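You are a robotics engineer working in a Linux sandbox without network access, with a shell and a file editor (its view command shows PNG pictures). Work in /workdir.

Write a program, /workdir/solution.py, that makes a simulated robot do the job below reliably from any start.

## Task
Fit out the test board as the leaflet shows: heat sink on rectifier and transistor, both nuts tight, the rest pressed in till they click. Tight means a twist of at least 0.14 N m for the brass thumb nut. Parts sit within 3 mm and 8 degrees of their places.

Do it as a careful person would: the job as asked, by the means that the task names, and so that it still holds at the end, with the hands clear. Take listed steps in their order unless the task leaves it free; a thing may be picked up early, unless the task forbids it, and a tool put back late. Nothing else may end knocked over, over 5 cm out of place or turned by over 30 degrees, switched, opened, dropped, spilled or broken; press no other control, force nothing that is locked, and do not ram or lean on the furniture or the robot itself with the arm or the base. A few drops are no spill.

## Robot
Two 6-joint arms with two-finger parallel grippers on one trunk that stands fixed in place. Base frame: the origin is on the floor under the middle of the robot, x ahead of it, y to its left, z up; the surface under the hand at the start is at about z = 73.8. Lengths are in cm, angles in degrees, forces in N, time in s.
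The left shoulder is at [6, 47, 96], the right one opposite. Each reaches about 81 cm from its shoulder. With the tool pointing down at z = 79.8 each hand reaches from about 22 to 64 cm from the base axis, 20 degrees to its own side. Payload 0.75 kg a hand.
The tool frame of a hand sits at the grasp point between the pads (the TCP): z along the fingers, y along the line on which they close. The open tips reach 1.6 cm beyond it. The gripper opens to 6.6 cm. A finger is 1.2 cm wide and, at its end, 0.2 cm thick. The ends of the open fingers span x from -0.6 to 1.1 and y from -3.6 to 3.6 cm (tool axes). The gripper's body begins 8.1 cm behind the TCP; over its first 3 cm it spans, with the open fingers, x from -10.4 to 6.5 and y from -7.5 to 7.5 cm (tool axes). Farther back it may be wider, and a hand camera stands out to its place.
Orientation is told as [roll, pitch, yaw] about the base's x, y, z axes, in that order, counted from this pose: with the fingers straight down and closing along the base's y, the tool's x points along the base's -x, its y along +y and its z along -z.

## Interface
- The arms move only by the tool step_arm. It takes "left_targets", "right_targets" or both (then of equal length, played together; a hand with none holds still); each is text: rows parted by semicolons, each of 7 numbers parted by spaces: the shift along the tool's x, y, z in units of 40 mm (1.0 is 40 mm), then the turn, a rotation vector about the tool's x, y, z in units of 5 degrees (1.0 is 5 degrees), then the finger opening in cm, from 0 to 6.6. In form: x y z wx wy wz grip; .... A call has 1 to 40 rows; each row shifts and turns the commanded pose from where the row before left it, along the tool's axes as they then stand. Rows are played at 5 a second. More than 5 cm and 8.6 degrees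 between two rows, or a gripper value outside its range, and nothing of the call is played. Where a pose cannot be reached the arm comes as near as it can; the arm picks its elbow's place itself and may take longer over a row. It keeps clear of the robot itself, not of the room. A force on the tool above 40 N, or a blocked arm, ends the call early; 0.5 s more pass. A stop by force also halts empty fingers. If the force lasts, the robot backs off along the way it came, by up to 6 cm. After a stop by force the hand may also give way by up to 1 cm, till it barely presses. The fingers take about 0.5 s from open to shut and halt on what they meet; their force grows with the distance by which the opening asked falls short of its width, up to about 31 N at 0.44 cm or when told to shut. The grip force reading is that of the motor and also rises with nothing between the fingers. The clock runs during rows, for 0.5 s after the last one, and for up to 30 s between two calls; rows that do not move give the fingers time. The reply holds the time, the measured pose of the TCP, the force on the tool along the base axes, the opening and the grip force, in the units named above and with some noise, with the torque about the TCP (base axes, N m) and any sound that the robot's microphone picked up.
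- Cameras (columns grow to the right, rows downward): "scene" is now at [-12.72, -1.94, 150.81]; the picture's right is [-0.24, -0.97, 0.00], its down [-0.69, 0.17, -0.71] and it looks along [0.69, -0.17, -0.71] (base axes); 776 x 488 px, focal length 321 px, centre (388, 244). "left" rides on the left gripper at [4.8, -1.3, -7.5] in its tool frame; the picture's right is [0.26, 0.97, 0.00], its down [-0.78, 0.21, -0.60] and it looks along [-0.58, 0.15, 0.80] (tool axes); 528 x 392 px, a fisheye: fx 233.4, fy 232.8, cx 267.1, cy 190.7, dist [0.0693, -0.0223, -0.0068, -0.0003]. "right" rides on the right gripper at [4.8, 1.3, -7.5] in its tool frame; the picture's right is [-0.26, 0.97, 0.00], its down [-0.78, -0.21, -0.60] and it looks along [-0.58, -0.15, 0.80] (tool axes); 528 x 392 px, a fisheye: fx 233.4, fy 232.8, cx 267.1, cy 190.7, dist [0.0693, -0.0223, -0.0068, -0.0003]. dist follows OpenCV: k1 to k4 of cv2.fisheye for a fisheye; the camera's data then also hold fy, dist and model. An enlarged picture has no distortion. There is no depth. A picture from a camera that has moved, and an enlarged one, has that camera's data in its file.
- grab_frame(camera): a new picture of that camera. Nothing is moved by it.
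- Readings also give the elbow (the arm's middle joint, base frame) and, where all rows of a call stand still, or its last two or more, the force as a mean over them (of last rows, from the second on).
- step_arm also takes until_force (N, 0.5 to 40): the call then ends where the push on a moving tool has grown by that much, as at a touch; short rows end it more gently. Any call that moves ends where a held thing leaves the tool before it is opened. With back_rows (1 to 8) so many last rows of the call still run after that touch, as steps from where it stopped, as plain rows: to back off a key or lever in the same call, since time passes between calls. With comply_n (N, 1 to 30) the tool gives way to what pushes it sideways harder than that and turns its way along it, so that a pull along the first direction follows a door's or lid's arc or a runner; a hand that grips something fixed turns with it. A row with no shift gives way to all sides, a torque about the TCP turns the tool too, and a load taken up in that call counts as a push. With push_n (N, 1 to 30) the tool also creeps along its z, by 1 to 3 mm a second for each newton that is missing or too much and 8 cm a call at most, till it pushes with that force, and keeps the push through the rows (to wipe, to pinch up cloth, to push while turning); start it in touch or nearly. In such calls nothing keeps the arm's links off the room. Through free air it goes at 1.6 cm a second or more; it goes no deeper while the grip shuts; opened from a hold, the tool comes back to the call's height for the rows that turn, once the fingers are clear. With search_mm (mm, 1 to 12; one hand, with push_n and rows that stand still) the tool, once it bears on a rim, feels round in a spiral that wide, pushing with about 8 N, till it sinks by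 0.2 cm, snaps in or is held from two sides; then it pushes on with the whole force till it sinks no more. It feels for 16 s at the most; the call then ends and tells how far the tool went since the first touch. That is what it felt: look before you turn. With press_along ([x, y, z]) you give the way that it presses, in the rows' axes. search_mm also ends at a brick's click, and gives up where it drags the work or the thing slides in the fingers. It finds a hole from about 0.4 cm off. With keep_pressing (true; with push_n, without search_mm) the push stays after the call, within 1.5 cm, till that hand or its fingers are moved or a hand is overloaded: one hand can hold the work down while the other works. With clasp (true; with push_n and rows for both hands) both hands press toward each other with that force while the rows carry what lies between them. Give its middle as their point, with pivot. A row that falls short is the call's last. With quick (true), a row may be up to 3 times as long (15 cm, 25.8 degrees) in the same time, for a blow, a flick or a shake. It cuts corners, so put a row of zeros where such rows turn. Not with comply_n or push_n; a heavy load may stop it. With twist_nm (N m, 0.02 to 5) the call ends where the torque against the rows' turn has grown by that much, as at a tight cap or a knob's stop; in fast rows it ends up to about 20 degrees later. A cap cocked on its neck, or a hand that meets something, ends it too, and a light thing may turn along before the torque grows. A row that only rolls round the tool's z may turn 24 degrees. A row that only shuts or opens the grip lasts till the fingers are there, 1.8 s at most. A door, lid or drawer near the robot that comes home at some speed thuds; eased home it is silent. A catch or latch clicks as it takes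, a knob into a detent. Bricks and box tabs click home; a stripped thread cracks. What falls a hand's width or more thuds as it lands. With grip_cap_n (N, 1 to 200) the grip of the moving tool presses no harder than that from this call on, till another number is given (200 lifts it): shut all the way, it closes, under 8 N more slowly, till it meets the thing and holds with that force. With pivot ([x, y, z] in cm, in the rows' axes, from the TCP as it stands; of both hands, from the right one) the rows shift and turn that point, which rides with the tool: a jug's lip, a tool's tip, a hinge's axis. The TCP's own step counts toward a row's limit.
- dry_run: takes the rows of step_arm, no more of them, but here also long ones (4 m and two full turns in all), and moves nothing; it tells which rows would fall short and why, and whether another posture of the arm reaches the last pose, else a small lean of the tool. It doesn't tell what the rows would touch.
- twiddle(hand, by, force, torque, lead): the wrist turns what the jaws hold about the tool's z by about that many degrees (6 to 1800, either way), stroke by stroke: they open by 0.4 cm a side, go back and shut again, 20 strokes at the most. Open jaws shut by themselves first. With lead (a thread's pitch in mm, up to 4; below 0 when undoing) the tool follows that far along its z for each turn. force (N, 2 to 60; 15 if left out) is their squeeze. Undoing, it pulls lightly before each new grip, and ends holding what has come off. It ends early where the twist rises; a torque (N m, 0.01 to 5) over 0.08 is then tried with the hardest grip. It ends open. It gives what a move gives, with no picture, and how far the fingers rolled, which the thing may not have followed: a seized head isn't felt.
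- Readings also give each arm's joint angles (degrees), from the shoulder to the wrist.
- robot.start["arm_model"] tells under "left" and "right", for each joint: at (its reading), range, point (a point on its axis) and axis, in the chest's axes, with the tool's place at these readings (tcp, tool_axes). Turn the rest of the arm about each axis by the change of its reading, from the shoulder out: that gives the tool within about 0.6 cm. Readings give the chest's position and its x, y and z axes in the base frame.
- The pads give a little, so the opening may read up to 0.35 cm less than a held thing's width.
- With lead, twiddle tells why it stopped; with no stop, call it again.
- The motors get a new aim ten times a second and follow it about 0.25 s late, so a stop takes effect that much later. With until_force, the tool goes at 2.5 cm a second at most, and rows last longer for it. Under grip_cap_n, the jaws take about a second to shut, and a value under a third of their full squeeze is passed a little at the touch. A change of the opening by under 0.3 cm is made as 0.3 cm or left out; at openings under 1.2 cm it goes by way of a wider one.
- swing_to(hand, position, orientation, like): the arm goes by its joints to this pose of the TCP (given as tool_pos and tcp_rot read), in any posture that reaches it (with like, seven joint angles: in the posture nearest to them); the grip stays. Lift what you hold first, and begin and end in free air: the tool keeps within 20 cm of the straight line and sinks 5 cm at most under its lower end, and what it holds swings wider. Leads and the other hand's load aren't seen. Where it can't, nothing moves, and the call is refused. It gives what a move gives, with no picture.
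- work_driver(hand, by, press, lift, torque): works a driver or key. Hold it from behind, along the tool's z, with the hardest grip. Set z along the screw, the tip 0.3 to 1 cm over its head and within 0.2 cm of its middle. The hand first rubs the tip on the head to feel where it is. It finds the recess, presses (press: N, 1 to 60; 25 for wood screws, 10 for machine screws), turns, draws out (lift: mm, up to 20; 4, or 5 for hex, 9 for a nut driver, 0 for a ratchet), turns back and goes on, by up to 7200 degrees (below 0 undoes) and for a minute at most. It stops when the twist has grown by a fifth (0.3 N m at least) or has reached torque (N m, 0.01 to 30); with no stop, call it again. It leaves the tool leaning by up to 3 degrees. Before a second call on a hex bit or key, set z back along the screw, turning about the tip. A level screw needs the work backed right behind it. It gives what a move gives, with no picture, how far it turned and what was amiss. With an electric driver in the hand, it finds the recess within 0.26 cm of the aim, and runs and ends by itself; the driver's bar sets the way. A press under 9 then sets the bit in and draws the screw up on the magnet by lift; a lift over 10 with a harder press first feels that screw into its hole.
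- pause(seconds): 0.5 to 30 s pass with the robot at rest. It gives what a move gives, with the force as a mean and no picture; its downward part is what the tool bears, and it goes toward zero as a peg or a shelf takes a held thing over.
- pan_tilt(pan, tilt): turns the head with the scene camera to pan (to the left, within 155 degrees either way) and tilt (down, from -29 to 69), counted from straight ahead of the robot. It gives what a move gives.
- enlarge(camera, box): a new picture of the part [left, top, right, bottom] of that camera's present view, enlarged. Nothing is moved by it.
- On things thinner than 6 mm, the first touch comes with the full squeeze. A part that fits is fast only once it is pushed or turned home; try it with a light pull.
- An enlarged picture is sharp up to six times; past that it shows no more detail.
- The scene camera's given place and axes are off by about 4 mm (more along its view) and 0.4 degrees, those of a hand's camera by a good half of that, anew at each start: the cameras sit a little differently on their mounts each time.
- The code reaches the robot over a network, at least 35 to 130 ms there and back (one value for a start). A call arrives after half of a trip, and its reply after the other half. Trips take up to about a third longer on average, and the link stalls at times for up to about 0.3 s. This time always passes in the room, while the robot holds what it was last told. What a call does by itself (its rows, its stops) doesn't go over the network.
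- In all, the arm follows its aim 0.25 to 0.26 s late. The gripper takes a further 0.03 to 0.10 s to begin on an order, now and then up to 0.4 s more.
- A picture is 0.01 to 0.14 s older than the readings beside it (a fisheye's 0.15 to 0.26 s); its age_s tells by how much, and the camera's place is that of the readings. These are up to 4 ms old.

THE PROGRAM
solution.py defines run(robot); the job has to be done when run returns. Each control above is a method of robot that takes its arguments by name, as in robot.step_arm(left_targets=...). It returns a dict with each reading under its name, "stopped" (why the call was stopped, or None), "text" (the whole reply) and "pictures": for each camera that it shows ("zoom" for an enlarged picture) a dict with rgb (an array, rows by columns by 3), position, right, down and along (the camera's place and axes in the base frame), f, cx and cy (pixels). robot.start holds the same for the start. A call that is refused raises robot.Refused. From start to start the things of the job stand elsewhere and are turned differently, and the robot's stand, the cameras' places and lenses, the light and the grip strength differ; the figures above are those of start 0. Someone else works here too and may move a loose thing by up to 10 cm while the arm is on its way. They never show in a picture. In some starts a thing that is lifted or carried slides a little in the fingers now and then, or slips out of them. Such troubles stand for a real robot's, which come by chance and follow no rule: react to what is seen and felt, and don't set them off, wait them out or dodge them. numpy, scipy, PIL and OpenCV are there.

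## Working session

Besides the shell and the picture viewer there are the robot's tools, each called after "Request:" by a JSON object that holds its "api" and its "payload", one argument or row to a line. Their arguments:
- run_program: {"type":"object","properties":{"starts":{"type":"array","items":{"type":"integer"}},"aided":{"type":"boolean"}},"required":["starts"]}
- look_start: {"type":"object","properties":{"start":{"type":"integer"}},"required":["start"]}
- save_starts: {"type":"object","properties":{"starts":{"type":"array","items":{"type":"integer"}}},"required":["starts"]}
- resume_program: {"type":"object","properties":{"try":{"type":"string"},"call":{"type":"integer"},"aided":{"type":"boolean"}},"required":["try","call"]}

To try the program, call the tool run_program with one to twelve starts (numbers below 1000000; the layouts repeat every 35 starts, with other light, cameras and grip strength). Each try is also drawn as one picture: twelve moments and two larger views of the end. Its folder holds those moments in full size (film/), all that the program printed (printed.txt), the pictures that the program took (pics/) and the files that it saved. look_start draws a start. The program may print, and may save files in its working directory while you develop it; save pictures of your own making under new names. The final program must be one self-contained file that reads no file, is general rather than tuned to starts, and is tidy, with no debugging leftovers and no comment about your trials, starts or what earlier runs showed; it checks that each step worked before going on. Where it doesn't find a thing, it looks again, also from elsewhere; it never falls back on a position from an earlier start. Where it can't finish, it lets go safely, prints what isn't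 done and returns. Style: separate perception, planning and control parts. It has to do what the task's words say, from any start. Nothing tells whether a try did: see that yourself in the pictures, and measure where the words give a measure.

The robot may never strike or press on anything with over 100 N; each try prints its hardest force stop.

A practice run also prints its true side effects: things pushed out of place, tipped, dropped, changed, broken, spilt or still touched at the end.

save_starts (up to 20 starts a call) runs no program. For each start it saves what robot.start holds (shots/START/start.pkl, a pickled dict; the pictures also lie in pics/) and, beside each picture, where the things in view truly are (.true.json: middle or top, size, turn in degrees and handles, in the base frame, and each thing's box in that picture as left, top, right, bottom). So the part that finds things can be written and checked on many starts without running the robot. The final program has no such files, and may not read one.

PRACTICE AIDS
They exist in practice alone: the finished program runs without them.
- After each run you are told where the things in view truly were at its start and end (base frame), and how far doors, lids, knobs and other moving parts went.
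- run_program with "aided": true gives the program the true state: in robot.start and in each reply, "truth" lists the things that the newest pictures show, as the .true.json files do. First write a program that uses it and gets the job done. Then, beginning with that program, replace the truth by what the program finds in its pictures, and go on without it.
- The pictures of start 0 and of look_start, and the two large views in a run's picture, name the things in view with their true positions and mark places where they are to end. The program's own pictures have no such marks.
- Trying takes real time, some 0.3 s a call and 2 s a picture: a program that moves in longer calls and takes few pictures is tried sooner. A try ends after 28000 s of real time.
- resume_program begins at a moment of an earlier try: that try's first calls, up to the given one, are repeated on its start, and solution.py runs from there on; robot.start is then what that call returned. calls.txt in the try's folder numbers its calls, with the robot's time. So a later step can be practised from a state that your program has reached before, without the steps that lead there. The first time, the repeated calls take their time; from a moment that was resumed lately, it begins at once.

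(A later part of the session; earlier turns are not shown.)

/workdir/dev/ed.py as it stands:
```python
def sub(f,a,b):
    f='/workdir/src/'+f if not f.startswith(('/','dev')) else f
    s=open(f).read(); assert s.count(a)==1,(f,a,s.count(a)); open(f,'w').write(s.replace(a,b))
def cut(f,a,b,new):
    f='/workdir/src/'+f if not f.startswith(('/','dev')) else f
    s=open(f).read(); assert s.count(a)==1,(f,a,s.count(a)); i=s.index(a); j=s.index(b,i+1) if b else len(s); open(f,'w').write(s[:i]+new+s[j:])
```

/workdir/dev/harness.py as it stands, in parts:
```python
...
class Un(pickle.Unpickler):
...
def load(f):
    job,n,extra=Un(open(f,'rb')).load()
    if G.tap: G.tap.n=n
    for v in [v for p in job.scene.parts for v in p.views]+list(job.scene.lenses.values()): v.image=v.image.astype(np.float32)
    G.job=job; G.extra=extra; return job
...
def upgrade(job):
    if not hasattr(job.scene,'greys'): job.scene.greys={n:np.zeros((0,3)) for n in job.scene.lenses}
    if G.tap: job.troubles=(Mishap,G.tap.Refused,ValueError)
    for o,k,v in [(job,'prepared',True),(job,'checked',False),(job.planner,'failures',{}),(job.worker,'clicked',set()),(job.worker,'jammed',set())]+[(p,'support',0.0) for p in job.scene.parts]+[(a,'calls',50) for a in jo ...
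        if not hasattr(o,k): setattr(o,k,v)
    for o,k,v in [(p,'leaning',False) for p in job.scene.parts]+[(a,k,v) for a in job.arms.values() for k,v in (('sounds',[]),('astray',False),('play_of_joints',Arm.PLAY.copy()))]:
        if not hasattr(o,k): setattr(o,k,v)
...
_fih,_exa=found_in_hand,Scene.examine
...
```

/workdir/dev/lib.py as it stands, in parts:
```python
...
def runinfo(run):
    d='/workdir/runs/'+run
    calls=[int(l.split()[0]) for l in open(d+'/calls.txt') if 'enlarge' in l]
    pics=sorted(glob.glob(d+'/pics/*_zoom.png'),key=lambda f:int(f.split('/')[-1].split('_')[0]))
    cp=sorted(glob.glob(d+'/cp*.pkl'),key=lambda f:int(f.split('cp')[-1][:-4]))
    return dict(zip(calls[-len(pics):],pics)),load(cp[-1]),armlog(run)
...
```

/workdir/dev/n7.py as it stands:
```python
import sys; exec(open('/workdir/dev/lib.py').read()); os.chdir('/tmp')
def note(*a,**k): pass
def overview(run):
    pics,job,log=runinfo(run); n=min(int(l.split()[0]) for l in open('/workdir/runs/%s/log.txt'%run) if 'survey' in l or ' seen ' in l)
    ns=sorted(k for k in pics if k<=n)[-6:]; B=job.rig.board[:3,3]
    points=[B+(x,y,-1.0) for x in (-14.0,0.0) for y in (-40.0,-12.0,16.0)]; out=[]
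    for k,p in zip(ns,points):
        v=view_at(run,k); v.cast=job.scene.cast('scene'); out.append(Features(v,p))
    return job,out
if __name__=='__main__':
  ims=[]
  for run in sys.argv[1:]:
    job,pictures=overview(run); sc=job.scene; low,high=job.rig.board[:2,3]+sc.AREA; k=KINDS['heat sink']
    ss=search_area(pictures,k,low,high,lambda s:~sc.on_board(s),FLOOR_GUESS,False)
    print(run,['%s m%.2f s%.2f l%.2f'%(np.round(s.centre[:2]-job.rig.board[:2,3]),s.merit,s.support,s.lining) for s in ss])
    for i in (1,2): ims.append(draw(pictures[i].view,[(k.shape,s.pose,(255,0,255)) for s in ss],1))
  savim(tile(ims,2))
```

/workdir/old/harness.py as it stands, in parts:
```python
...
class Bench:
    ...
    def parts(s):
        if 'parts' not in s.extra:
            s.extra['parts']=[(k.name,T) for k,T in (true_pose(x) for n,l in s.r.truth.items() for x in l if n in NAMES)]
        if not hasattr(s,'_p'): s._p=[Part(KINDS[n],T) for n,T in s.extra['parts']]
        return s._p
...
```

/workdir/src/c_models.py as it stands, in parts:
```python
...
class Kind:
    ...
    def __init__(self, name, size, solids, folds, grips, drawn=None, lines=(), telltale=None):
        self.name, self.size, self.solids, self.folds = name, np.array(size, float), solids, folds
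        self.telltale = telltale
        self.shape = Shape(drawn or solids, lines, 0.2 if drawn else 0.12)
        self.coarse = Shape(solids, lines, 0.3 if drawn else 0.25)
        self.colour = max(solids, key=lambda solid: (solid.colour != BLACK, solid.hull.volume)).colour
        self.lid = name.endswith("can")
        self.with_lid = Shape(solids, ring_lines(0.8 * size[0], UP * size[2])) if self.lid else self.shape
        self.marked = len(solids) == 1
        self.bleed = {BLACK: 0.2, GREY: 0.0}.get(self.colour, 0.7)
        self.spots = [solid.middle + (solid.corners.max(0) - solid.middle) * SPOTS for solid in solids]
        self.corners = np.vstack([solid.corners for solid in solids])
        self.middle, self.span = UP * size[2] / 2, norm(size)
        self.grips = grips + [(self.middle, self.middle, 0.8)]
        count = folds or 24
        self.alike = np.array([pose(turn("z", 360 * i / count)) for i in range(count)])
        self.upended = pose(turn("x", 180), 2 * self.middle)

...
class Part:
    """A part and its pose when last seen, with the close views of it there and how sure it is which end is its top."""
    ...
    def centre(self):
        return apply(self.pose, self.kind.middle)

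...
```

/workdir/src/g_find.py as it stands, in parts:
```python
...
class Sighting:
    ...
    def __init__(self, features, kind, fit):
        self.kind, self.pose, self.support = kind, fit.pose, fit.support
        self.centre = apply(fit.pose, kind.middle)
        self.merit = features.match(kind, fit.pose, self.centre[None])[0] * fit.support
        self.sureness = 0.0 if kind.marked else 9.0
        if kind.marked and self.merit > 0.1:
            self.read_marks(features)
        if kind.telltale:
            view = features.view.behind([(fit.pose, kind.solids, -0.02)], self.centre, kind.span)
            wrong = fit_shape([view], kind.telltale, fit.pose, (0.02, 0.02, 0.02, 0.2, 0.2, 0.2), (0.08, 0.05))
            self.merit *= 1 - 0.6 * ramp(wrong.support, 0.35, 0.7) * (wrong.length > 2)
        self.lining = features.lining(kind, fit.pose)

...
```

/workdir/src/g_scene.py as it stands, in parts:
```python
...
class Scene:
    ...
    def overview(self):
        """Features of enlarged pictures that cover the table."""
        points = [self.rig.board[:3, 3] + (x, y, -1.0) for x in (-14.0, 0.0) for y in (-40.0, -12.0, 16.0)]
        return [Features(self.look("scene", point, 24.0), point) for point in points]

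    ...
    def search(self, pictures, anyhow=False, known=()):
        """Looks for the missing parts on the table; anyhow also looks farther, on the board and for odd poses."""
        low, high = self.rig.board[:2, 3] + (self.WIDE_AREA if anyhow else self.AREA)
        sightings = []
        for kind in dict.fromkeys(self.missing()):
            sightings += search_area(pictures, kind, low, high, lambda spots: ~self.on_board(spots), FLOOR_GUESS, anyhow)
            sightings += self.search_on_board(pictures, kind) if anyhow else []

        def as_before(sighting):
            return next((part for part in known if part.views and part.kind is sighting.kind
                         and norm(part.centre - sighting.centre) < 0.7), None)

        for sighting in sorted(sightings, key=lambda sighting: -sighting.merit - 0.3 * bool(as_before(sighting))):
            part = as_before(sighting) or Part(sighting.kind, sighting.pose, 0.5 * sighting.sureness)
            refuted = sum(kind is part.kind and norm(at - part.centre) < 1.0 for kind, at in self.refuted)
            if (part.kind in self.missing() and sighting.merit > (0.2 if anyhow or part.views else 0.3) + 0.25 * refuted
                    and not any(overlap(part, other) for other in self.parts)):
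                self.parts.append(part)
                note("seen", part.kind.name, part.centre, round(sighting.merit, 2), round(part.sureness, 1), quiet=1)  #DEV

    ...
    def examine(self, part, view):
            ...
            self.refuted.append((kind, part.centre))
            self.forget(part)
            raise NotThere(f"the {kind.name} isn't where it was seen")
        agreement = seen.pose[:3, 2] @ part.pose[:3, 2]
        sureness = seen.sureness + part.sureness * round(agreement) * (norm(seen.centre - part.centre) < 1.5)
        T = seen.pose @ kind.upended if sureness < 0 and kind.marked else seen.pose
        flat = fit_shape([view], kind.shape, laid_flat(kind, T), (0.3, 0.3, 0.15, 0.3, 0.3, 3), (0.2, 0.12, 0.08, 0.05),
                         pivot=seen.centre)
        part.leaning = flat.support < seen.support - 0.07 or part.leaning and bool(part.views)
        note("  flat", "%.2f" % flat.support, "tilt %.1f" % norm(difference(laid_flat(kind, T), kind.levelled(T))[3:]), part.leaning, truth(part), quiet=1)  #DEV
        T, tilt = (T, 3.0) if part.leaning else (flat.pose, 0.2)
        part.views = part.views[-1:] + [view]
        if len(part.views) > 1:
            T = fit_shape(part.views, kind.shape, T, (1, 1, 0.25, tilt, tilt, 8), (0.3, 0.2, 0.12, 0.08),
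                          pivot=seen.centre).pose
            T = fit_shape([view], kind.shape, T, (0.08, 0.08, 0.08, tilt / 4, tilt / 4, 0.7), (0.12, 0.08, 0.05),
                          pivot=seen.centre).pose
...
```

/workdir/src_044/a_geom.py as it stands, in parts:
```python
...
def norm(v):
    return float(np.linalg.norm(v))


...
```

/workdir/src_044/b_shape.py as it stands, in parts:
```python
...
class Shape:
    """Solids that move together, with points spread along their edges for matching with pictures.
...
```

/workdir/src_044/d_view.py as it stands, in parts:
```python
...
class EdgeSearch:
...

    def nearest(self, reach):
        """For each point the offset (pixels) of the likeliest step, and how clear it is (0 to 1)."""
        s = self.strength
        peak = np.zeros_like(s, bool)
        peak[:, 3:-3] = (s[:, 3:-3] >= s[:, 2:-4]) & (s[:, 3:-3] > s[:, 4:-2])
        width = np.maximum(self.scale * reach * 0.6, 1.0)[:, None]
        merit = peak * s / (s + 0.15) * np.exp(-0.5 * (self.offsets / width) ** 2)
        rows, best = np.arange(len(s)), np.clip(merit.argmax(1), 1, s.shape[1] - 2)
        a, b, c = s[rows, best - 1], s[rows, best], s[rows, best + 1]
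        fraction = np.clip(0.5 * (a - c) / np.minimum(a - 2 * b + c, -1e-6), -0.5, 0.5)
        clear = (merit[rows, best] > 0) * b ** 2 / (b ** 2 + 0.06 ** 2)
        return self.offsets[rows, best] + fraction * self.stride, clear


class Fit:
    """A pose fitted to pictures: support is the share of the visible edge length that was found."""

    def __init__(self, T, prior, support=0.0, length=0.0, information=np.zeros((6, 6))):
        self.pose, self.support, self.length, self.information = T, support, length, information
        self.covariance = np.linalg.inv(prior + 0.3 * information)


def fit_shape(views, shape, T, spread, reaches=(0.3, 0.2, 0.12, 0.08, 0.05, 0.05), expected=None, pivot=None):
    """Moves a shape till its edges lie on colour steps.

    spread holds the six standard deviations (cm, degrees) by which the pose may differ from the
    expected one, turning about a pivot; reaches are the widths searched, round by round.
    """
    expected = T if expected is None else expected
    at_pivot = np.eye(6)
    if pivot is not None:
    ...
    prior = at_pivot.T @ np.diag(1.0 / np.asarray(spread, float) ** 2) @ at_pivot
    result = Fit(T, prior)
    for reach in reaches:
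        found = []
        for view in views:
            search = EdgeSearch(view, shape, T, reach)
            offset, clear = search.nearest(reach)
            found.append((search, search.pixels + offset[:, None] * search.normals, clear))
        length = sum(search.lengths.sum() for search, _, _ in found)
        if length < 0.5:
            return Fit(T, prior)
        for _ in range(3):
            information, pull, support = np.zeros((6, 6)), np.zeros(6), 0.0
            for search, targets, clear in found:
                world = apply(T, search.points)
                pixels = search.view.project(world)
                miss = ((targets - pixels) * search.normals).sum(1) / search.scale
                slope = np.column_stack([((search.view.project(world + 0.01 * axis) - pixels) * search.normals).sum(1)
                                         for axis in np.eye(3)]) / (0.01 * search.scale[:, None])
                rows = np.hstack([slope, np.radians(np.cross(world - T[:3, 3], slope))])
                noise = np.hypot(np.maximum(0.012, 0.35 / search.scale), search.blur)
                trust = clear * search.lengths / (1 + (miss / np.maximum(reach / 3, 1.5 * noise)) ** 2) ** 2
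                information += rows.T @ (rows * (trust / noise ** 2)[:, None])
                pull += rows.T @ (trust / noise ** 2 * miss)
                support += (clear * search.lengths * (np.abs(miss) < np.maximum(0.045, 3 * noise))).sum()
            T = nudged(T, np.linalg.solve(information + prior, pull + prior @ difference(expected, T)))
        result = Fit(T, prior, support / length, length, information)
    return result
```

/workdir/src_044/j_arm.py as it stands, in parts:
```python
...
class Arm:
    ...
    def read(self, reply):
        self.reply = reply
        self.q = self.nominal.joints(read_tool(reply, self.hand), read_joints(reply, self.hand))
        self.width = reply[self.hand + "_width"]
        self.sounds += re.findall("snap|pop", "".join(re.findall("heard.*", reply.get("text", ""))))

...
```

View /workdir/pics/m.png

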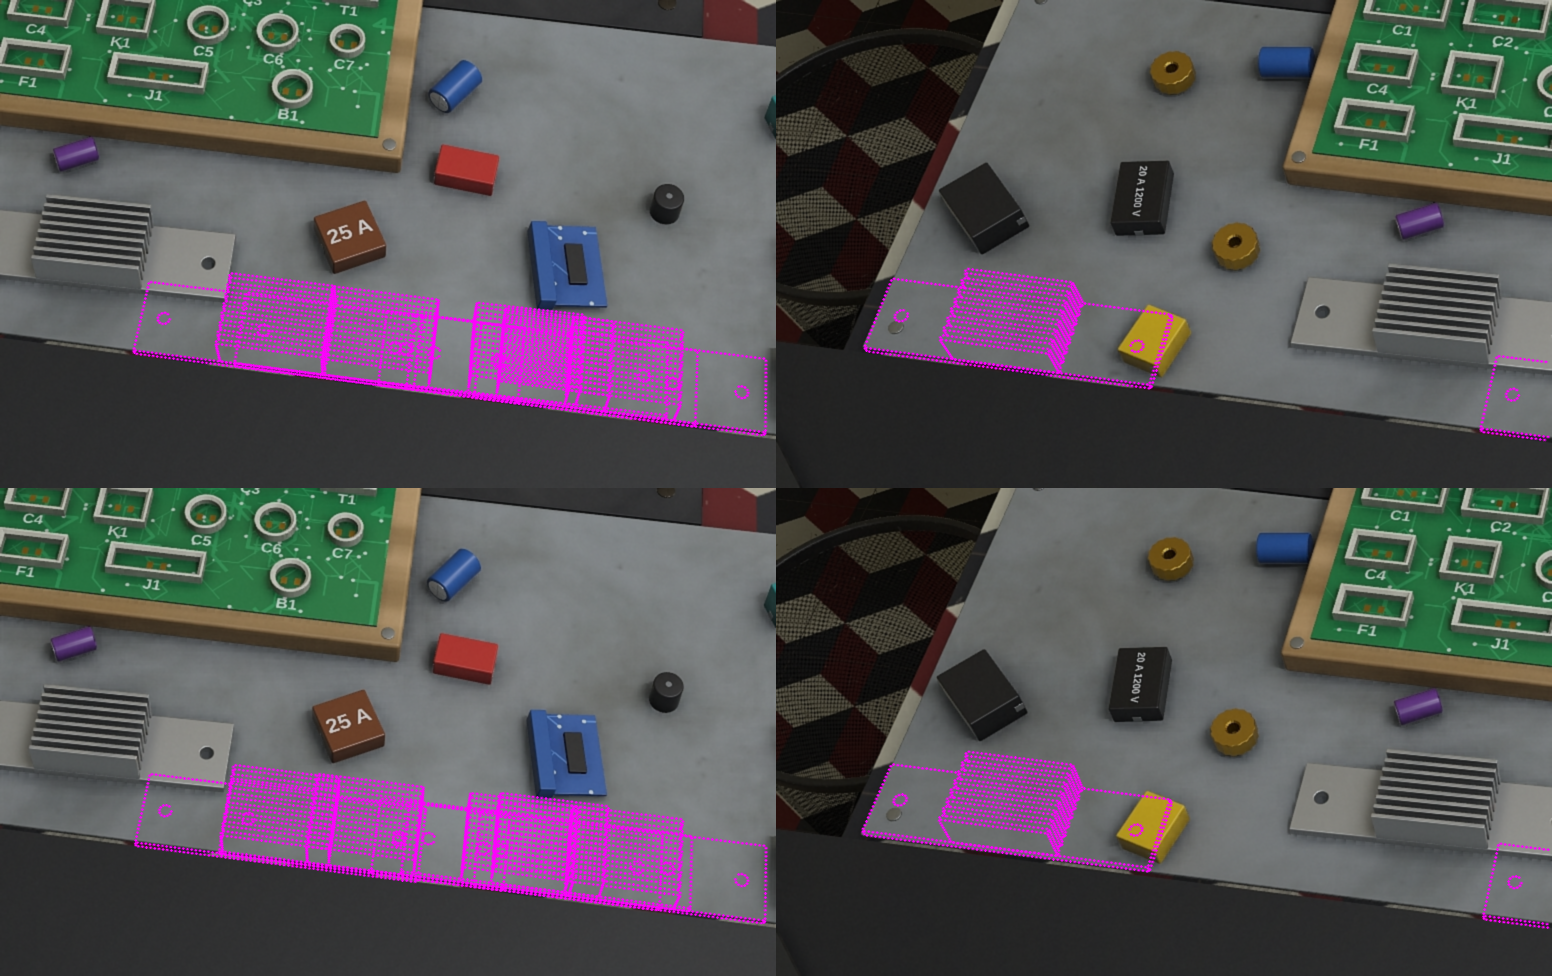

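```bash
cd /workdir; cat > /tmp/e4.py <<'E'
exec(open('/workdir/dev/ed.py').read())
cut('d_view.py','class Fit:','def fit_shape(','''class Fit:
    """A pose fitted to pictures.

    support is the share of the visible edge length that was found, cross_support that across the edges' main direction.
    """

    def __init__(self, T, prior, information=np.zeros((6, 6)), length=0.0, support=0.0, cross_support=0.0):
        self.pose, self.information, self.length = T, information, length
        self.support, self.cross_support = support, cross_support
        self.covariance = np.linalg.inv(prior + 0.3 * information)


''')
sub('d_view.py','''            information, pull, support = np.zeros((6, 6)), np.zeros(6), 0.0
''','''            information, pull, hits = np.zeros((6, 6)), np.zeros(6), []
''')
sub('d_view.py','''                support += (clear * search.lengths * (np.abs(miss) < np.maximum(0.045, 3 * noise))).sum()
''','''                hits.append(clear * (np.abs(miss) < np.maximum(0.045, 3 * noise)))
''')
sub('d_view.py','''        length = sum(search.lengths.sum() for search, _, _ in found)
        if length < 0.5:
''','''        lengths = np.concatenate([search.lengths for search, _, _ in found])
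        if lengths.sum() < 0.5:
''')
sub('d_view.py','''        result = Fit(T, prior, support / length, length, information)
''','''        crossing = lengths * np.concatenate([search.crosswise() for search, _, _ in found]) + 1e-9
        result = Fit(T, prior, information, lengths.sum(), *(np.average(np.concatenate(hits), weights=weights)
                                                             for weights in (lengths, crossing)))
''')
sub('d_view.py','''    def nearest(self, reach):''','''    def crosswise(self):
        """For each point how much its edge runs across the main direction of all edges, from 0 to 1."""
        doubled = (self.normals @ (1, 1j)) ** 2
        return np.sin(np.angle(doubled * np.conj(self.lengths @ doubled)) / 2) ** 2

    def nearest(self, reach):''')
sub('g_find.py','''        self.kind, self.pose, self.support = kind, fit.pose, fit.support
''','''        self.kind, self.pose, self.support = kind, fit.pose, min(fit.support, fit.cross_support + 0.15)
''')
sub('g_find.py','''self.centre[None])[0] * fit.support''','''self.centre[None])[0] * self.support''')
sub('c_models.py','Shape(solids, lines, 0.3 if drawn else 0.25)','Shape(drawn or solids, lines, 0.45 if drawn else 0.25)')
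sub('g_scene.py','for y in (-40.0, -12.0, 16.0)]','for y in (-42.0, -22.0, -2.0, 18.0)]')
sub('g_scene.py','norm(at - part.centre) < 1.0 for kind, at','norm(at - part.centre) < max(1.0, kind.span / 4)\n                          for kind, at')
sub('g_scene.py','part.leaning = flat.support < seen.support - 0.07','part.leaning = flat.support < seen.fit.support - 0.07')
sub('g_find.py','self.kind, self.pose, self.support = kind, fit.pose, min(fit.support, fit.cross_support + 0.15)\n','self.kind, self.fit, self.pose = kind, fit, fit.pose\n        self.support = min(fit.support, fit.cross_support + 0.15)\n')
E
cp -r src src_045; python3 /tmp/e4.py; grep -n "Fit(" src/*.py; OMP_NUM_THREADS=1 python3 dev/n7.py 044_start392 045_start392 045_start404 045_start422; cat > dev/n8.py <<'E'
import sys; exec(open('/workdir/dev/lib.py').read()); os.chdir('/tmp')
LOG=[]
def note(*a,**k): LOG.append(a)
def loadd(f):
    (what,now)=Un(open(f,'rb')).load()
    for v in what:
        if isinstance(v,View): v.image=v.image.astype(np.float32)
    return what,now
def redo(run,f):
    job=runinfo(run)[1]; upgrade(job); sc=job.scene
    (part,view,oth,board),now=loadd(f)
    for v in part.views: v.image=v.image.astype(np.float32)
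    sc.parts=[part]
    for k,T,pl in oth: p=Part(k,T); p.place=pl; sc.parts.append(p)
    LOG.clear(); ok=True
    try: _exa(sc,part,view)
    except NotThere: ok=False
    return part,view,ok,[a for a in LOG if a[0]=='examine'][0]
if __name__=='__main__':
  name,step=sys.argv[1],int(sys.argv[2])
  for pat in sys.argv[3:]:
    for d in sorted(glob.glob('/workdir/runs/'+pat)):
        run=d.split('/')[-1]; old={int(l.split()[0]):l for l in open(d+'/log.txt') if ' examine ' in l and (name=='all' or name in l)}; out=[]
        for n in list(old)[::step]:
            part,view,ok,a=redo(run,d+'/dump/exam%04d.pkl'%n); m=re.search(r'merit ([\d.]+) sup ([\d.]+)',old[n]); m2=re.search(r'merit ([\d.]+) sup ([\d.]+)',a[2])
            if name!='all' or float(m[2])-float(m2[2])>0.06 or not ok: out.append('%d%s:%s/%s>%s/%s%s'%(n,part.kind.name[:4]*(name=='all'),m[1][1:],m[2][1:],m2[1][1:],m2[2][1:],'' if ok else 'X'))
        print(run[-3:],len(old),' '.join(out),flush=True)
E
(OMP_NUM_THREADS=1 python3 dev/n8.py heat 1 '045_start39*' > /tmp/a.txt 2>&1 & OMP_NUM_THREADS=1 python3 dev/n8.py heat 1 '045_start4*' > /tmp/b.txt 2>&1; wait); cat /tmp/a.txt /tmp/b.txt
```

```text
src/d_view.py:169:    result = Fit(T, prior)
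src/d_view.py:178:            return Fit(T, prior)
src/d_view.py:195:        result = Fit(T, prior, information, lengths.sum(), *(np.average(np.concatenate(hits), weights=weights)
044_start392 ['[-16.00   2.00] m0.52 s0.89 l0.88', '[-14.00   3.00] m0.11 s0.31 l0.77', '[-19.00   2.00] m0.11 s0.32 l0.96', '[-12.00   3.00] m0.09 s0.27 l0.79', '[-12.00  -1.00] m0.06 s0.21 l0.83', '[-19.00   3.00] m0.06 s0.21 l0.93']
045_start392 ['[-16.00   2.00] m0.49 s0.85 l0.88', '[-15.00   2.00] m0.20 s0.55 l0.67', '[-12.00   2.00] m0.09 s0.26 l0.80', '[-12.00  -1.00] m0.07 s0.22 l0.83', '[-19.00   3.00] m0.07 s0.23 l0.83', '[-12.00   1.00] m0.07 s0.21 l0.74']
045_start404 ['[-13.00   2.00] m0.43 s0.59 l0.98', '[-12.00   0.00] m0.12 s0.24 l0.98', '[-11.00   2.00] m0.26 s0.58 l0.61', '[-14.00   2.00] m0.15 s0.33 l0.94', '[-13.00   3.00] m0.13 s0.31 l0.96', '[-19.00 -10.00] m0.07 s0.23 l0.92']
045_start422 ['[-15.00   1.00] m0.63 s0.85 l0.98', '[-15.00   0.00] m0.13 s0.25 l0.97', '[-15.00   3.00] m0.15 s0.37 l0.95', '[-12.00   1.00] m0.11 s0.30 l0.78', '[-11.00   2.00] m0.09 s0.28 l0.76', '[-11.00   0.00] m0.10 s0.25 l0.70']
392 40 94:.37/.70>.38/.62 96:.18/.56>.14/.49X 98:.26/.54>.11/.39X 100:.17/.55>.12/.46X 110:.31/.53>.26/.56 112:.07/.34>.06/.33X 121:.34/.56>.29/.58 123:.16/.53>.14/.44X 129:.27/.54>.25/.46X 131:.21/.44>.21/.36X 137:.36/.63>.33/.64 139:.28/.58>.26/.55 141:.22/.55>.12/.30X 143:.12/.34>.12/.35X 147:.53/.81>.13/.21X 151:.10/.34>.11/.42X 156:.25/.69>.23/.65 158:.10/.49>.08/.35X 167:.22/.51>.18/.40X 169:.34/.63>.35/.63 171:.30/.67>.25/.54 174:.14/.46>.15/.47X 202:.41/.67>.15/.29X 205:.11/.41>.14/.40X 209:.23/.54>.20/.49X 212:.18/.46>.11/.28X 216:.29/.59>.21/.47X 218:.34/.66>.35/.64 220:.16/.52>.17/.50X 236:.19/.61>.19/.58 238:.29/.62>.30/.63 240:.27/.61>.24/.54 242:.24/.54>.22/.54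 272:.42/.70>.15/.28X 275:.09/.25>.13/.39X 279:.23/.52>.21/.47X 283:.20/.50>.20/.49X 286:.11/.32>.07/.20X 295:.59/.86>.73/.87 297:.49/.81>.59/.80
398 3 109:.54/.79>.64/.79 112:.61/.83>.71/.83 114:.69/.90>.50/.60
399 3 109:.37/.65>.57/.85 112:.49/.79>.59/.79 115:.58/.86>.72/.86
400 4 108:.59/.90>.76/.90 110:.64/.87>.68/.86 158:.60/.89>.58/.77 169:.62/.84>.66/.86
404 3 98:.55/.80>.68/.80 101:.55/.82>.59/.76 104:.50/.80>.47/.63
421 3 304:.55/.80>.65/.80 307:.53/.84>.64/.84 310:.53/.88>.69/.84
422 3 183:.51/.80>.62/.80 186:.49/.85>.59/.85 190:.55/.89>.77/.88
426 2 107:.60/.87>.74/.87 109:.50/.85>.58/.70
428 5 98:.45/.82>.49/.70 101:.51/.75>.60/.75 104:.49/.78>.48/.63 116:.51/.81>.56/.84 118:.55/.87>.54/.86
429 2 107:.61/.90>.38/.58 110:.33/.62>.63/.78
435 2 144:.59/.86>.73/.86 146:.58/.89>.62/.86
436 3 90:.50/.83>.52/.72 92:.57/.88>.52/.66 94:.50/.79>.47/.61
```

```bash
cd /workdir && wc -l src/*.py && diff -r src src_045 | head -120
```

```text
    96 src/a_geom.py
   116 src/b_shape.py
   324 src/c_models.py
   198 src/d_view.py
   117 src/e_kin.py
   121 src/f_rig.py
   256 src/g_find.py
   320 src/g_scene.py
   430 src/h_plan.py
   157 src/j_arm.py
   464 src/k_skills.py
   162 src/m_job.py
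  2761 total
diff -r src/c_models.py src_045/c_models.py
51c51
<         self.coarse = Shape(drawn or solids, lines, 0.45 if drawn else 0.25)
---
>         self.coarse = Shape(solids, lines, 0.3 if drawn else 0.25)
diff -r src/d_view.py src_045/d_view.py
127,131d126
<     def crosswise(self):
<         """For each point how much its edge runs across the main direction of all edges, from 0 to 1."""
<         doubled = (self.normals @ (1, 1j)) ** 2
<         return np.sin(np.angle(doubled * np.conj(self.lengths @ doubled)) / 2) ** 2
< 
147,150c142
<     """A pose fitted to pictures.
< 
<     support is the share of the visible edge length that was found, cross_support that across the edges' main direction.
<     """
---
>     """A pose fitted to pictures: support is the share of the visible edge length that was found."""
152,154c144,145
<     def __init__(self, T, prior, information=np.zeros((6, 6)), length=0.0, support=0.0, cross_support=0.0):
<         self.pose, self.information, self.length = T, information, length
<         self.support, self.cross_support = support, cross_support
---
>     def __init__(self, T, prior, support=0.0, length=0.0, information=np.zeros((6, 6))):
>         self.pose, self.support, self.length, self.information = T, support, length, information
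176,177c167,168
<         lengths = np.concatenate([search.lengths for search, _, _ in found])
<         if lengths.sum() < 0.5:
---
>         length = sum(search.lengths.sum() for search, _, _ in found)
>         if length < 0.5:
180c171
<             information, pull, hits = np.zeros((6, 6)), np.zeros(6), []
---
>             information, pull, support = np.zeros((6, 6)), np.zeros(6), 0.0
192c183
<                 hits.append(clear * (np.abs(miss) < np.maximum(0.045, 3 * noise)))
---
>                 support += (clear * search.lengths * (np.abs(miss) < np.maximum(0.045, 3 * noise))).sum()
194,196c185
<         crossing = lengths * np.concatenate([search.crosswise() for search, _, _ in found]) + 1e-9
<         result = Fit(T, prior, information, lengths.sum(), *(np.average(np.concatenate(hits), weights=weights)
<                                                              for weights in (lengths, crossing)))
---
>         result = Fit(T, prior, support / length, length, information)
diff -r src/g_find.py src_045/g_find.py
139,140c139
<         self.kind, self.fit, self.pose = kind, fit, fit.pose
<         self.support = min(fit.support, fit.cross_support + 0.15)
---
>         self.kind, self.pose, self.support = kind, fit.pose, fit.support
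142c141
<         self.merit = features.match(kind, fit.pose, self.centre[None])[0] * self.support
---
>         self.merit = features.match(kind, fit.pose, self.centre[None])[0] * fit.support
diff -r src/g_scene.py src_045/g_scene.py
130c130
<         points = [self.rig.board[:3, 3] + (x, y, -1.0) for x in (-14.0, 0.0) for y in (-42.0, -22.0, -2.0, 18.0)]
---
>         points = [self.rig.board[:3, 3] + (x, y, -1.0) for x in (-14.0, 0.0) for y in (-40.0, -12.0, 16.0)]
153,154c153
<             refuted = sum(kind is part.kind and norm(at - part.centre) < max(1.0, kind.span / 4)
<                           for kind, at in self.refuted)
---
>             refuted = sum(kind is part.kind and norm(at - part.centre) < 1.0 for kind, at in self.refuted)
207c206
<         part.leaning = flat.support < seen.fit.support - 0.07 or part.leaning and bool(part.views)
---
>         part.leaning = flat.support < seen.support - 0.07 or part.leaning and bool(part.views)
```

```bash
cd /workdir && cat src/g_find.py
```

```text
# =============================================================================================
# Perception: finding parts
# =============================================================================================

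def ramp(value, low, high):
    return np.clip((value - low) / (high - low), 0, 1)


class Features:
    """Edge directions and colour likeness of a view, at a coarse scale around a point.

    lenience is the share of a match's score that doesn't depend on colour, which glare can spoil.
    """

    PIXELS_PER_CM, PAD = 16, 150

    def __init__(self, view, point, lenience=0.15):
        self.view, self.lenience = view, lenience
        self.zoom = min(1.0, self.PIXELS_PER_CM * norm(point - view.eye) / view.focal[0])
        image = cv2.resize(view.image, None, fx=self.zoom, fy=self.zoom, interpolation=cv2.INTER_AREA)
        tones = np.log(image + 25.0)
        gx, gy = (cv2.Sobel(tones, cv2.CV_32F, dx, 1 - dx, scale=1 / 8) for dx in (1, 0))
        xx, yy, xy = (cv2.GaussianBlur(product.sum(2), (0, 0), 1.0) for product in (gx * gx, gy * gy, gx * gy))
        self.stride = image.shape[1] + 2 * self.PAD
        edges = (xx - yy + 2j * xy) / (xx + yy + 0.02 ** 2)
        self.edges, self.busy = self.padded(edges), self.padded(cv2.blur(np.abs(edges) ** 2, (71, 71)))
        self.hue, saturation, self.value = cv2.split(cv2.cvtColor(view.balanced(image), cv2.COLOR_RGB2HSV))
        self.saturation = saturation * self.value / (self.value + 15)
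        self.likenesses = {}

    def padded(self, image):
        return np.pad(image, self.PAD).ravel()

    def likeness(self, colour):
        """How well each pixel could be of that colour, in whatever light."""
        if colour not in self.likenesses:
            hue, saturation, value = cv2.cvtColor(np.float32([[colour]]), cv2.COLOR_RGB2HSV)[0, 0]
            if saturation > 0.2:
                like = np.exp(-0.5 * (wrapped(self.hue - hue) / 13) ** 2) * ramp(self.saturation / saturation, 0.3, 0.7)
            else:
                like = ramp(self.value, 150, 95) if value < 100 else ramp(self.value, 45, 90)
                like = like * ramp(self.saturation, 0.35, 0.2)
            self.likenesses[colour] = self.padded(like.astype(np.float32))
        return self.likenesses[colour]

    def places(self, points):
        """Where points lie in the padded maps."""
        pixels = np.clip(self.view.project(points), 0, self.view.size - 1)
        return np.rint((pixels + 0.5) * self.zoom - 0.5 + self.PAD).astype(int) @ (1, self.stride)

    def match(self, kind, T, centres):
        """How well a part turned like T, with its middle at each of the centres, explains the picture."""
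        view, centre = self.view, apply(T, kind.middle)
        eye, origin = apply(inverse(T), view.eye), view.project(centre)
        bases = self.places(centres)

        def gathered(image, points):
            offsets = np.rint((view.project(points) - origin) * self.zoom).clip(2 - self.PAD, self.PAD - 2)
            return image[(offsets.astype(int) @ (1, self.stride))[:, None] + bases]

        index, points, across, outline = kind.coarse.seen_from(eye)
        points = apply(T, points)
        free = view.unblocked(points)
        if free.sum() < 8:
            return np.zeros(len(centres))
        index, points, across, outline = index[free], points[free], across[free], outline[free]
        along = (view.project(points + 0.01 * kind.coarse.tangents[index] @ T[:3, :3].T) - view.project(points))
        along = along @ (1, -1j)
        weights = kind.coarse.lengths[index] * np.abs(along) * np.where(outline, 1.0, 0.5)
        phases = -along ** 2 / np.maximum(np.abs(along), 1e-9) ** 2
        edges = ((weights * phases / weights.sum()).astype(np.complex64) @ gathered(self.edges, points)).real
        inside, count = 0.0, 1e-6
        for colour, spots in kind.coloured_spots(eye):
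            spots = apply(T, spots)
            likes = gathered(self.likeness(colour), spots[view.unblocked(spots)])
            inside, count = inside + likes.sum(0), count + len(likes)
        ring = (points + 0.25 * across @ T[:3, :3].T)[outline][::2]
        outside = gathered(self.likeness(kind.colour), ring).sum(0) / max(len(ring), 1)
        colouring = self.lenience + (1 - self.lenience) * inside / count
        return np.maximum(edges, 0) * colouring * (1 - kind.bleed * outside)

    def lining(self, kind, T):
        """The share of a part's outline along which its own colours lie just inside."""
        _, points, across, outline = kind.coarse.seen_from(apply(inverse(T), self.view.eye))
        points = apply(T, (points - 0.14 * across)[outline])
        places = self.places(points[self.view.shows(points)])
        return np.max([self.likeness(solid.colour)[places] for solid in kind.solids], 0).mean() if len(places) else 1.0


def grid(reach, step, axes=np.eye(3)[:2]):
    """Shifts within a square around nothing, along two axes."""
    steps = np.arange(-round(reach / step), round(reach / step) + 1) * step
    return np.array(list(itertools.product(steps, repeat=2))) @ axes


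def best_matches(features, kind, poses, shifts, count=1, apart=0.4):
    """The best among shifted copies of some poses, with their scores; no two lie close together."""
    centres = apply(poses[0], kind.middle) + shifts
    scores = np.array([features.match(kind, T, apply(T, kind.middle) + shifts) for T in poses])
    best, found = scores.max(0), []
    while len(found) < count and best.max() > 0:
        i = best.argmax()
        found.append((shifted(poses[scores[:, i].argmax()], shifts[i]), best[i]))
        best[np.linalg.norm(centres - centres[i], axis=1) < apart] = 0
    return found


def marking(features, kind, T, normal):
    """Evidence that a face of a part bears print or a lid: from -1 (plain) over 0 (not seen well) to 1."""
    view, axis = features.view, int(np.abs(normal).argmax())
    spans = kind.size * ((0.75, 0.55, 0.6) if kind.folds else (0.45, 0.45, 0.45))
    steps = [np.arange(-span / 2, span / 2, 0.04) for span in np.delete(spans, axis)]
    plane = np.stack(np.meshgrid(*steps), -1) @ np.delete(np.eye(3), axis, 0)
    points = apply(T, plane + kind.middle + normal * kind.size / 2)
    ray = view.eye - points.mean((0, 1))
    facing = unit(ray) @ T[:3, :3] @ normal
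    if facing < 0.15 or view.shows(points[::3, ::3].reshape(-1, 3)).mean() < 0.9:
        return 0.0
    sharpness = ramp(facing * view.focal[0] / norm(ray), 4, 14) * ramp(facing, 0.15, 0.4)
    if kind.lid:
        rings = [circle(kind.size[0] * share, 48) + kind.middle + normal * kind.size / 2 for share in (0.3, 0.5, 0.86, 0.92)]
        tones = np.log(view.balanced(sample(view.image, view.project(apply(T, rings)))) + 8.0)
        weakest, strongest = tones[..., np.argmin(kind.colour)], tones[..., np.argmax(kind.colour)]
        paleness = np.median(2 * weakest[:2] - strongest[:2]) - np.median(weakest[2:].min(0))
        return float(sharpness * np.clip((paleness - 0.2) / 0.3, -1, 1))
    tones = cv2.GaussianBlur(np.log(sample(view.image, view.project(points)) + 25.0), (0, 0), 0.8)
    texture = np.sqrt(((tones - cv2.GaussianBlur(tones, (0, 0), 4.0)) ** 2).mean())
    return float(sharpness * np.clip((texture - 0.027) / 0.012, -1, 1))


class Sighting:
    """A part fitted to a picture, turned so that the end with the mark is its top.

    sureness tells how clearly the picture shows which end that is; rank decides among sightings of the same thing.
    """

    def __init__(self, features, kind, fit):
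        self.kind, self.fit, self.pose = kind, fit, fit.pose
        self.support = min(fit.support, fit.cross_support + 0.15)
        self.centre = apply(fit.pose, kind.middle)
        self.merit = features.match(kind, fit.pose, self.centre[None])[0] * self.support
        self.sureness = 0.0 if kind.marked else 9.0
        if kind.marked and self.merit > 0.1:
            self.read_marks(features)
        if kind.telltale:
            view = features.view.behind([(fit.pose, kind.solids, -0.02)], self.centre, kind.span)
            wrong = fit_shape([view], kind.telltale, fit.pose, (0.02, 0.02, 0.02, 0.2, 0.2, 0.2), (0.08, 0.05))
            self.merit *= 1 - 0.6 * ramp(wrong.support, 0.35, 0.7) * (wrong.length > 2)
        self.lining = features.lining(kind, fit.pose)

    @property
    def rank(self):
        return self.merit * (0.3 + 0.7 * self.lining)

    def read_marks(self, features):
        """Print on a side speaks against the pose; a plain end tells little where a side could pass for an end."""
        kind, T = self.kind, self.pose
        cubic = kind.folds and abs(kind.size[0] - kind.size[2]) < 0.3
        top, bottom = (marking(features, kind, T, end) for end in (UP, -UP))
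        top, bottom = (max(mark, 0.2 * mark) if cubic else mark for mark in (top, bottom))
        self.pose, self.sureness = T if top >= bottom else T @ kind.upended, abs(top - bottom)
        if kind.folds:
            sides = [marking(features, kind, T, k * axis) for axis in np.eye(3)[0 if cubic else 1:2] for k in (-1, 1)]
            self.merit *= 1 - 0.4 * max(*sides, 0.0)
        self.merit *= 1 - 0.4 * min(self.sureness, 1.0) * (self.pose[2, 2] < -0.7)


def refined(features, kind, T, reach=0.4, rise=0.12):
    """The sighting of a part that lies near T, in about the same way."""
    poses = turned(T, apply(T, kind.middle), UP, (0, -4, 4, -8, 8))
    starts = [start for start, _ in best_matches(features, kind, poses, grid(reach, 0.08), 2, 0.25)] or [T]
    fits = [fit_shape([features.view], kind.shape, start, (1, 1, rise, 3, 3, 8), (0.25, 0.18, 0.12, 0.08, 0.05),
                      pivot=apply(start, kind.middle)) for start in starts]
    return max((Sighting(features, kind, fit) for fit in fits), key=lambda sighting: sighting.rank)


def candidates(features, kind, spots, height, anyhow):
    """Rough poses, with their scores, at which a part may rest on a level top near some spots."""
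    centres = np.c_[spots, np.full(len(spots), height + kind.size.min() / 2)]
    likeness = features.likeness(kind.colour)
    keep = np.max([likeness[features.places(centres + by)] for by in grid(0.5, 0.5)[::2]], 0) > 0.5
    keep &= features.busy[features.places(centres)] > 0.05
    if not keep.any():
        return []
    anchor = centres[keep].mean(0)
    poses = [shifted(T, np.r_[anchor[:2], height]) for T, common in WAYS_TO_LIE[kind] if common or anyhow]
    return best_matches(features, kind, poses, centres[keep] - anchor, 3, 1.5)


def search_area(pictures, kind, low, high, allowed, height, anyhow, count=6):
    """The best sightings of a kind of part in the features of some pictures, at allowed spots between two corners."""
    found = []
    for window in itertools.product(*(np.array_split(np.arange(a, b, 0.22), math.ceil((b - a) / 10))
                                      for a, b in zip(low, high))):
        spots = np.stack(np.meshgrid(*window), -1).reshape(-1, 2)
        spots = spots[allowed(spots)]
        above = np.c_[spots, np.full(len(spots), height + 1.0)]
        features = max(pictures, key=lambda f: sum(f.view.shows(above[::23], border).sum() for border in (5, 25, 50)))
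        spots = spots[features.view.shows(above, 8)]
        if len(spots):
            found += [(score, T, features) for T, score in candidates(features, kind, spots, height, anyhow)]
    sightings, tried = [], []
    for score, T, features in sorted(found, key=lambda entry: -entry[0]):
        centre = apply(T, kind.middle)
        if score > 0.15 and len(tried) < count and all(norm(centre - other) > 1.2 for other in tried):
            tried.append(centre)
            sightings.append(refined(features, kind, T))
    return sightings


def other_ways(features, kind, centre, height):
    """Sightings of a part near a point for each way in which it may lie: flat or, if none fits well, leaning."""
    ways = {}
    for way, _ in WAYS_TO_LIE[kind]:
        ways.setdefault(tuple(np.round(way[2, :3], 2)), []).append(shifted(way, np.r_[centre[:2], height]))
    flat = [refined(features, kind, start, 0.2) for poses in ways.values()
            for start, _ in best_matches(features, kind, poses, grid(1.6, 0.16))]
    flat, leaning = sorted(flat, key=lambda sighting: -sighting.rank), []
    for sighting in flat[:3] if flat and flat[0].support < 0.88 else ():
        poses = [T for heading in range(0, 180, 30) for T in
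                 turned(sighting.pose, sighting.centre, turn("z", heading)[0], (-16, -8, 8, 16))]
        poses = [shifted(T, UP * (height - apply(T, kind.corners)[:, 2].min())) for T in poses]
        leaning += [refined(features, kind, start, 0.2, 0.3)
                    for start, _ in best_matches(features, kind, poses, grid(0.8, 0.08), 2, 0.2)]
    for sighting in flat + leaning:
        sighting.merit *= 0.9 if sighting in flat else 0.82
    return flat + leaning


def backing(views, sighting):
    """How well earlier views bear out a sighting."""
    fits = [fit_shape([view], sighting.kind.shape, sighting.pose, (0.2, 0.2, 0.2, 1.5, 1.5, 2), pivot=sighting.centre)
            for view in views]
    return sum(fit.support for fit in fits) / max(len(fits), 1)


def found_in_hand(view, kind, grip):
    """The fit of a held part, searched around the pose it had; the view and the poses are told in the tool's frame."""
    def fitted(start, slide, pitch):
        return fit_shape([view], kind.with_lid, start, (slide, 0.06, slide, 0.4, pitch, 0.8),
                         (0.2, 0.12, 0.08, 0.05, 0.05), pivot=TIP)

    def merit(fit):
        change = np.r_[apply(fit.pose @ inverse(grip), TIP) - TIP, difference(fit.pose, grip)[4] / 10]
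        return fit.length * (fit.support - 0.6) - (0.2 + fit.length / 25) * math.log1p((change @ change) / 0.25 ** 2)

    fits = [fitted(grip, 0.1, 0.7)]
    if fits[0].support > 0.93:
        return fits[0]
    centre = apply(grip, kind.middle)
    features, across = Features(view, centre, 1.0), unit(np.cross(np.eye(3)[1], centre - view.eye))
    for start in turned(grip, TIP, np.eye(3)[1], (0, -5, 5, -11, 11, -18, 18, -26, 26, -36, 36)):
        for start, _ in best_matches(features, kind, [start], np.arange(-0.9, 0.91, 0.03)[:, None] * across, 2, 0.15):
            fits.append(fitted(start, 0.15, 2.0))
    return max(fits, key=merit)
```

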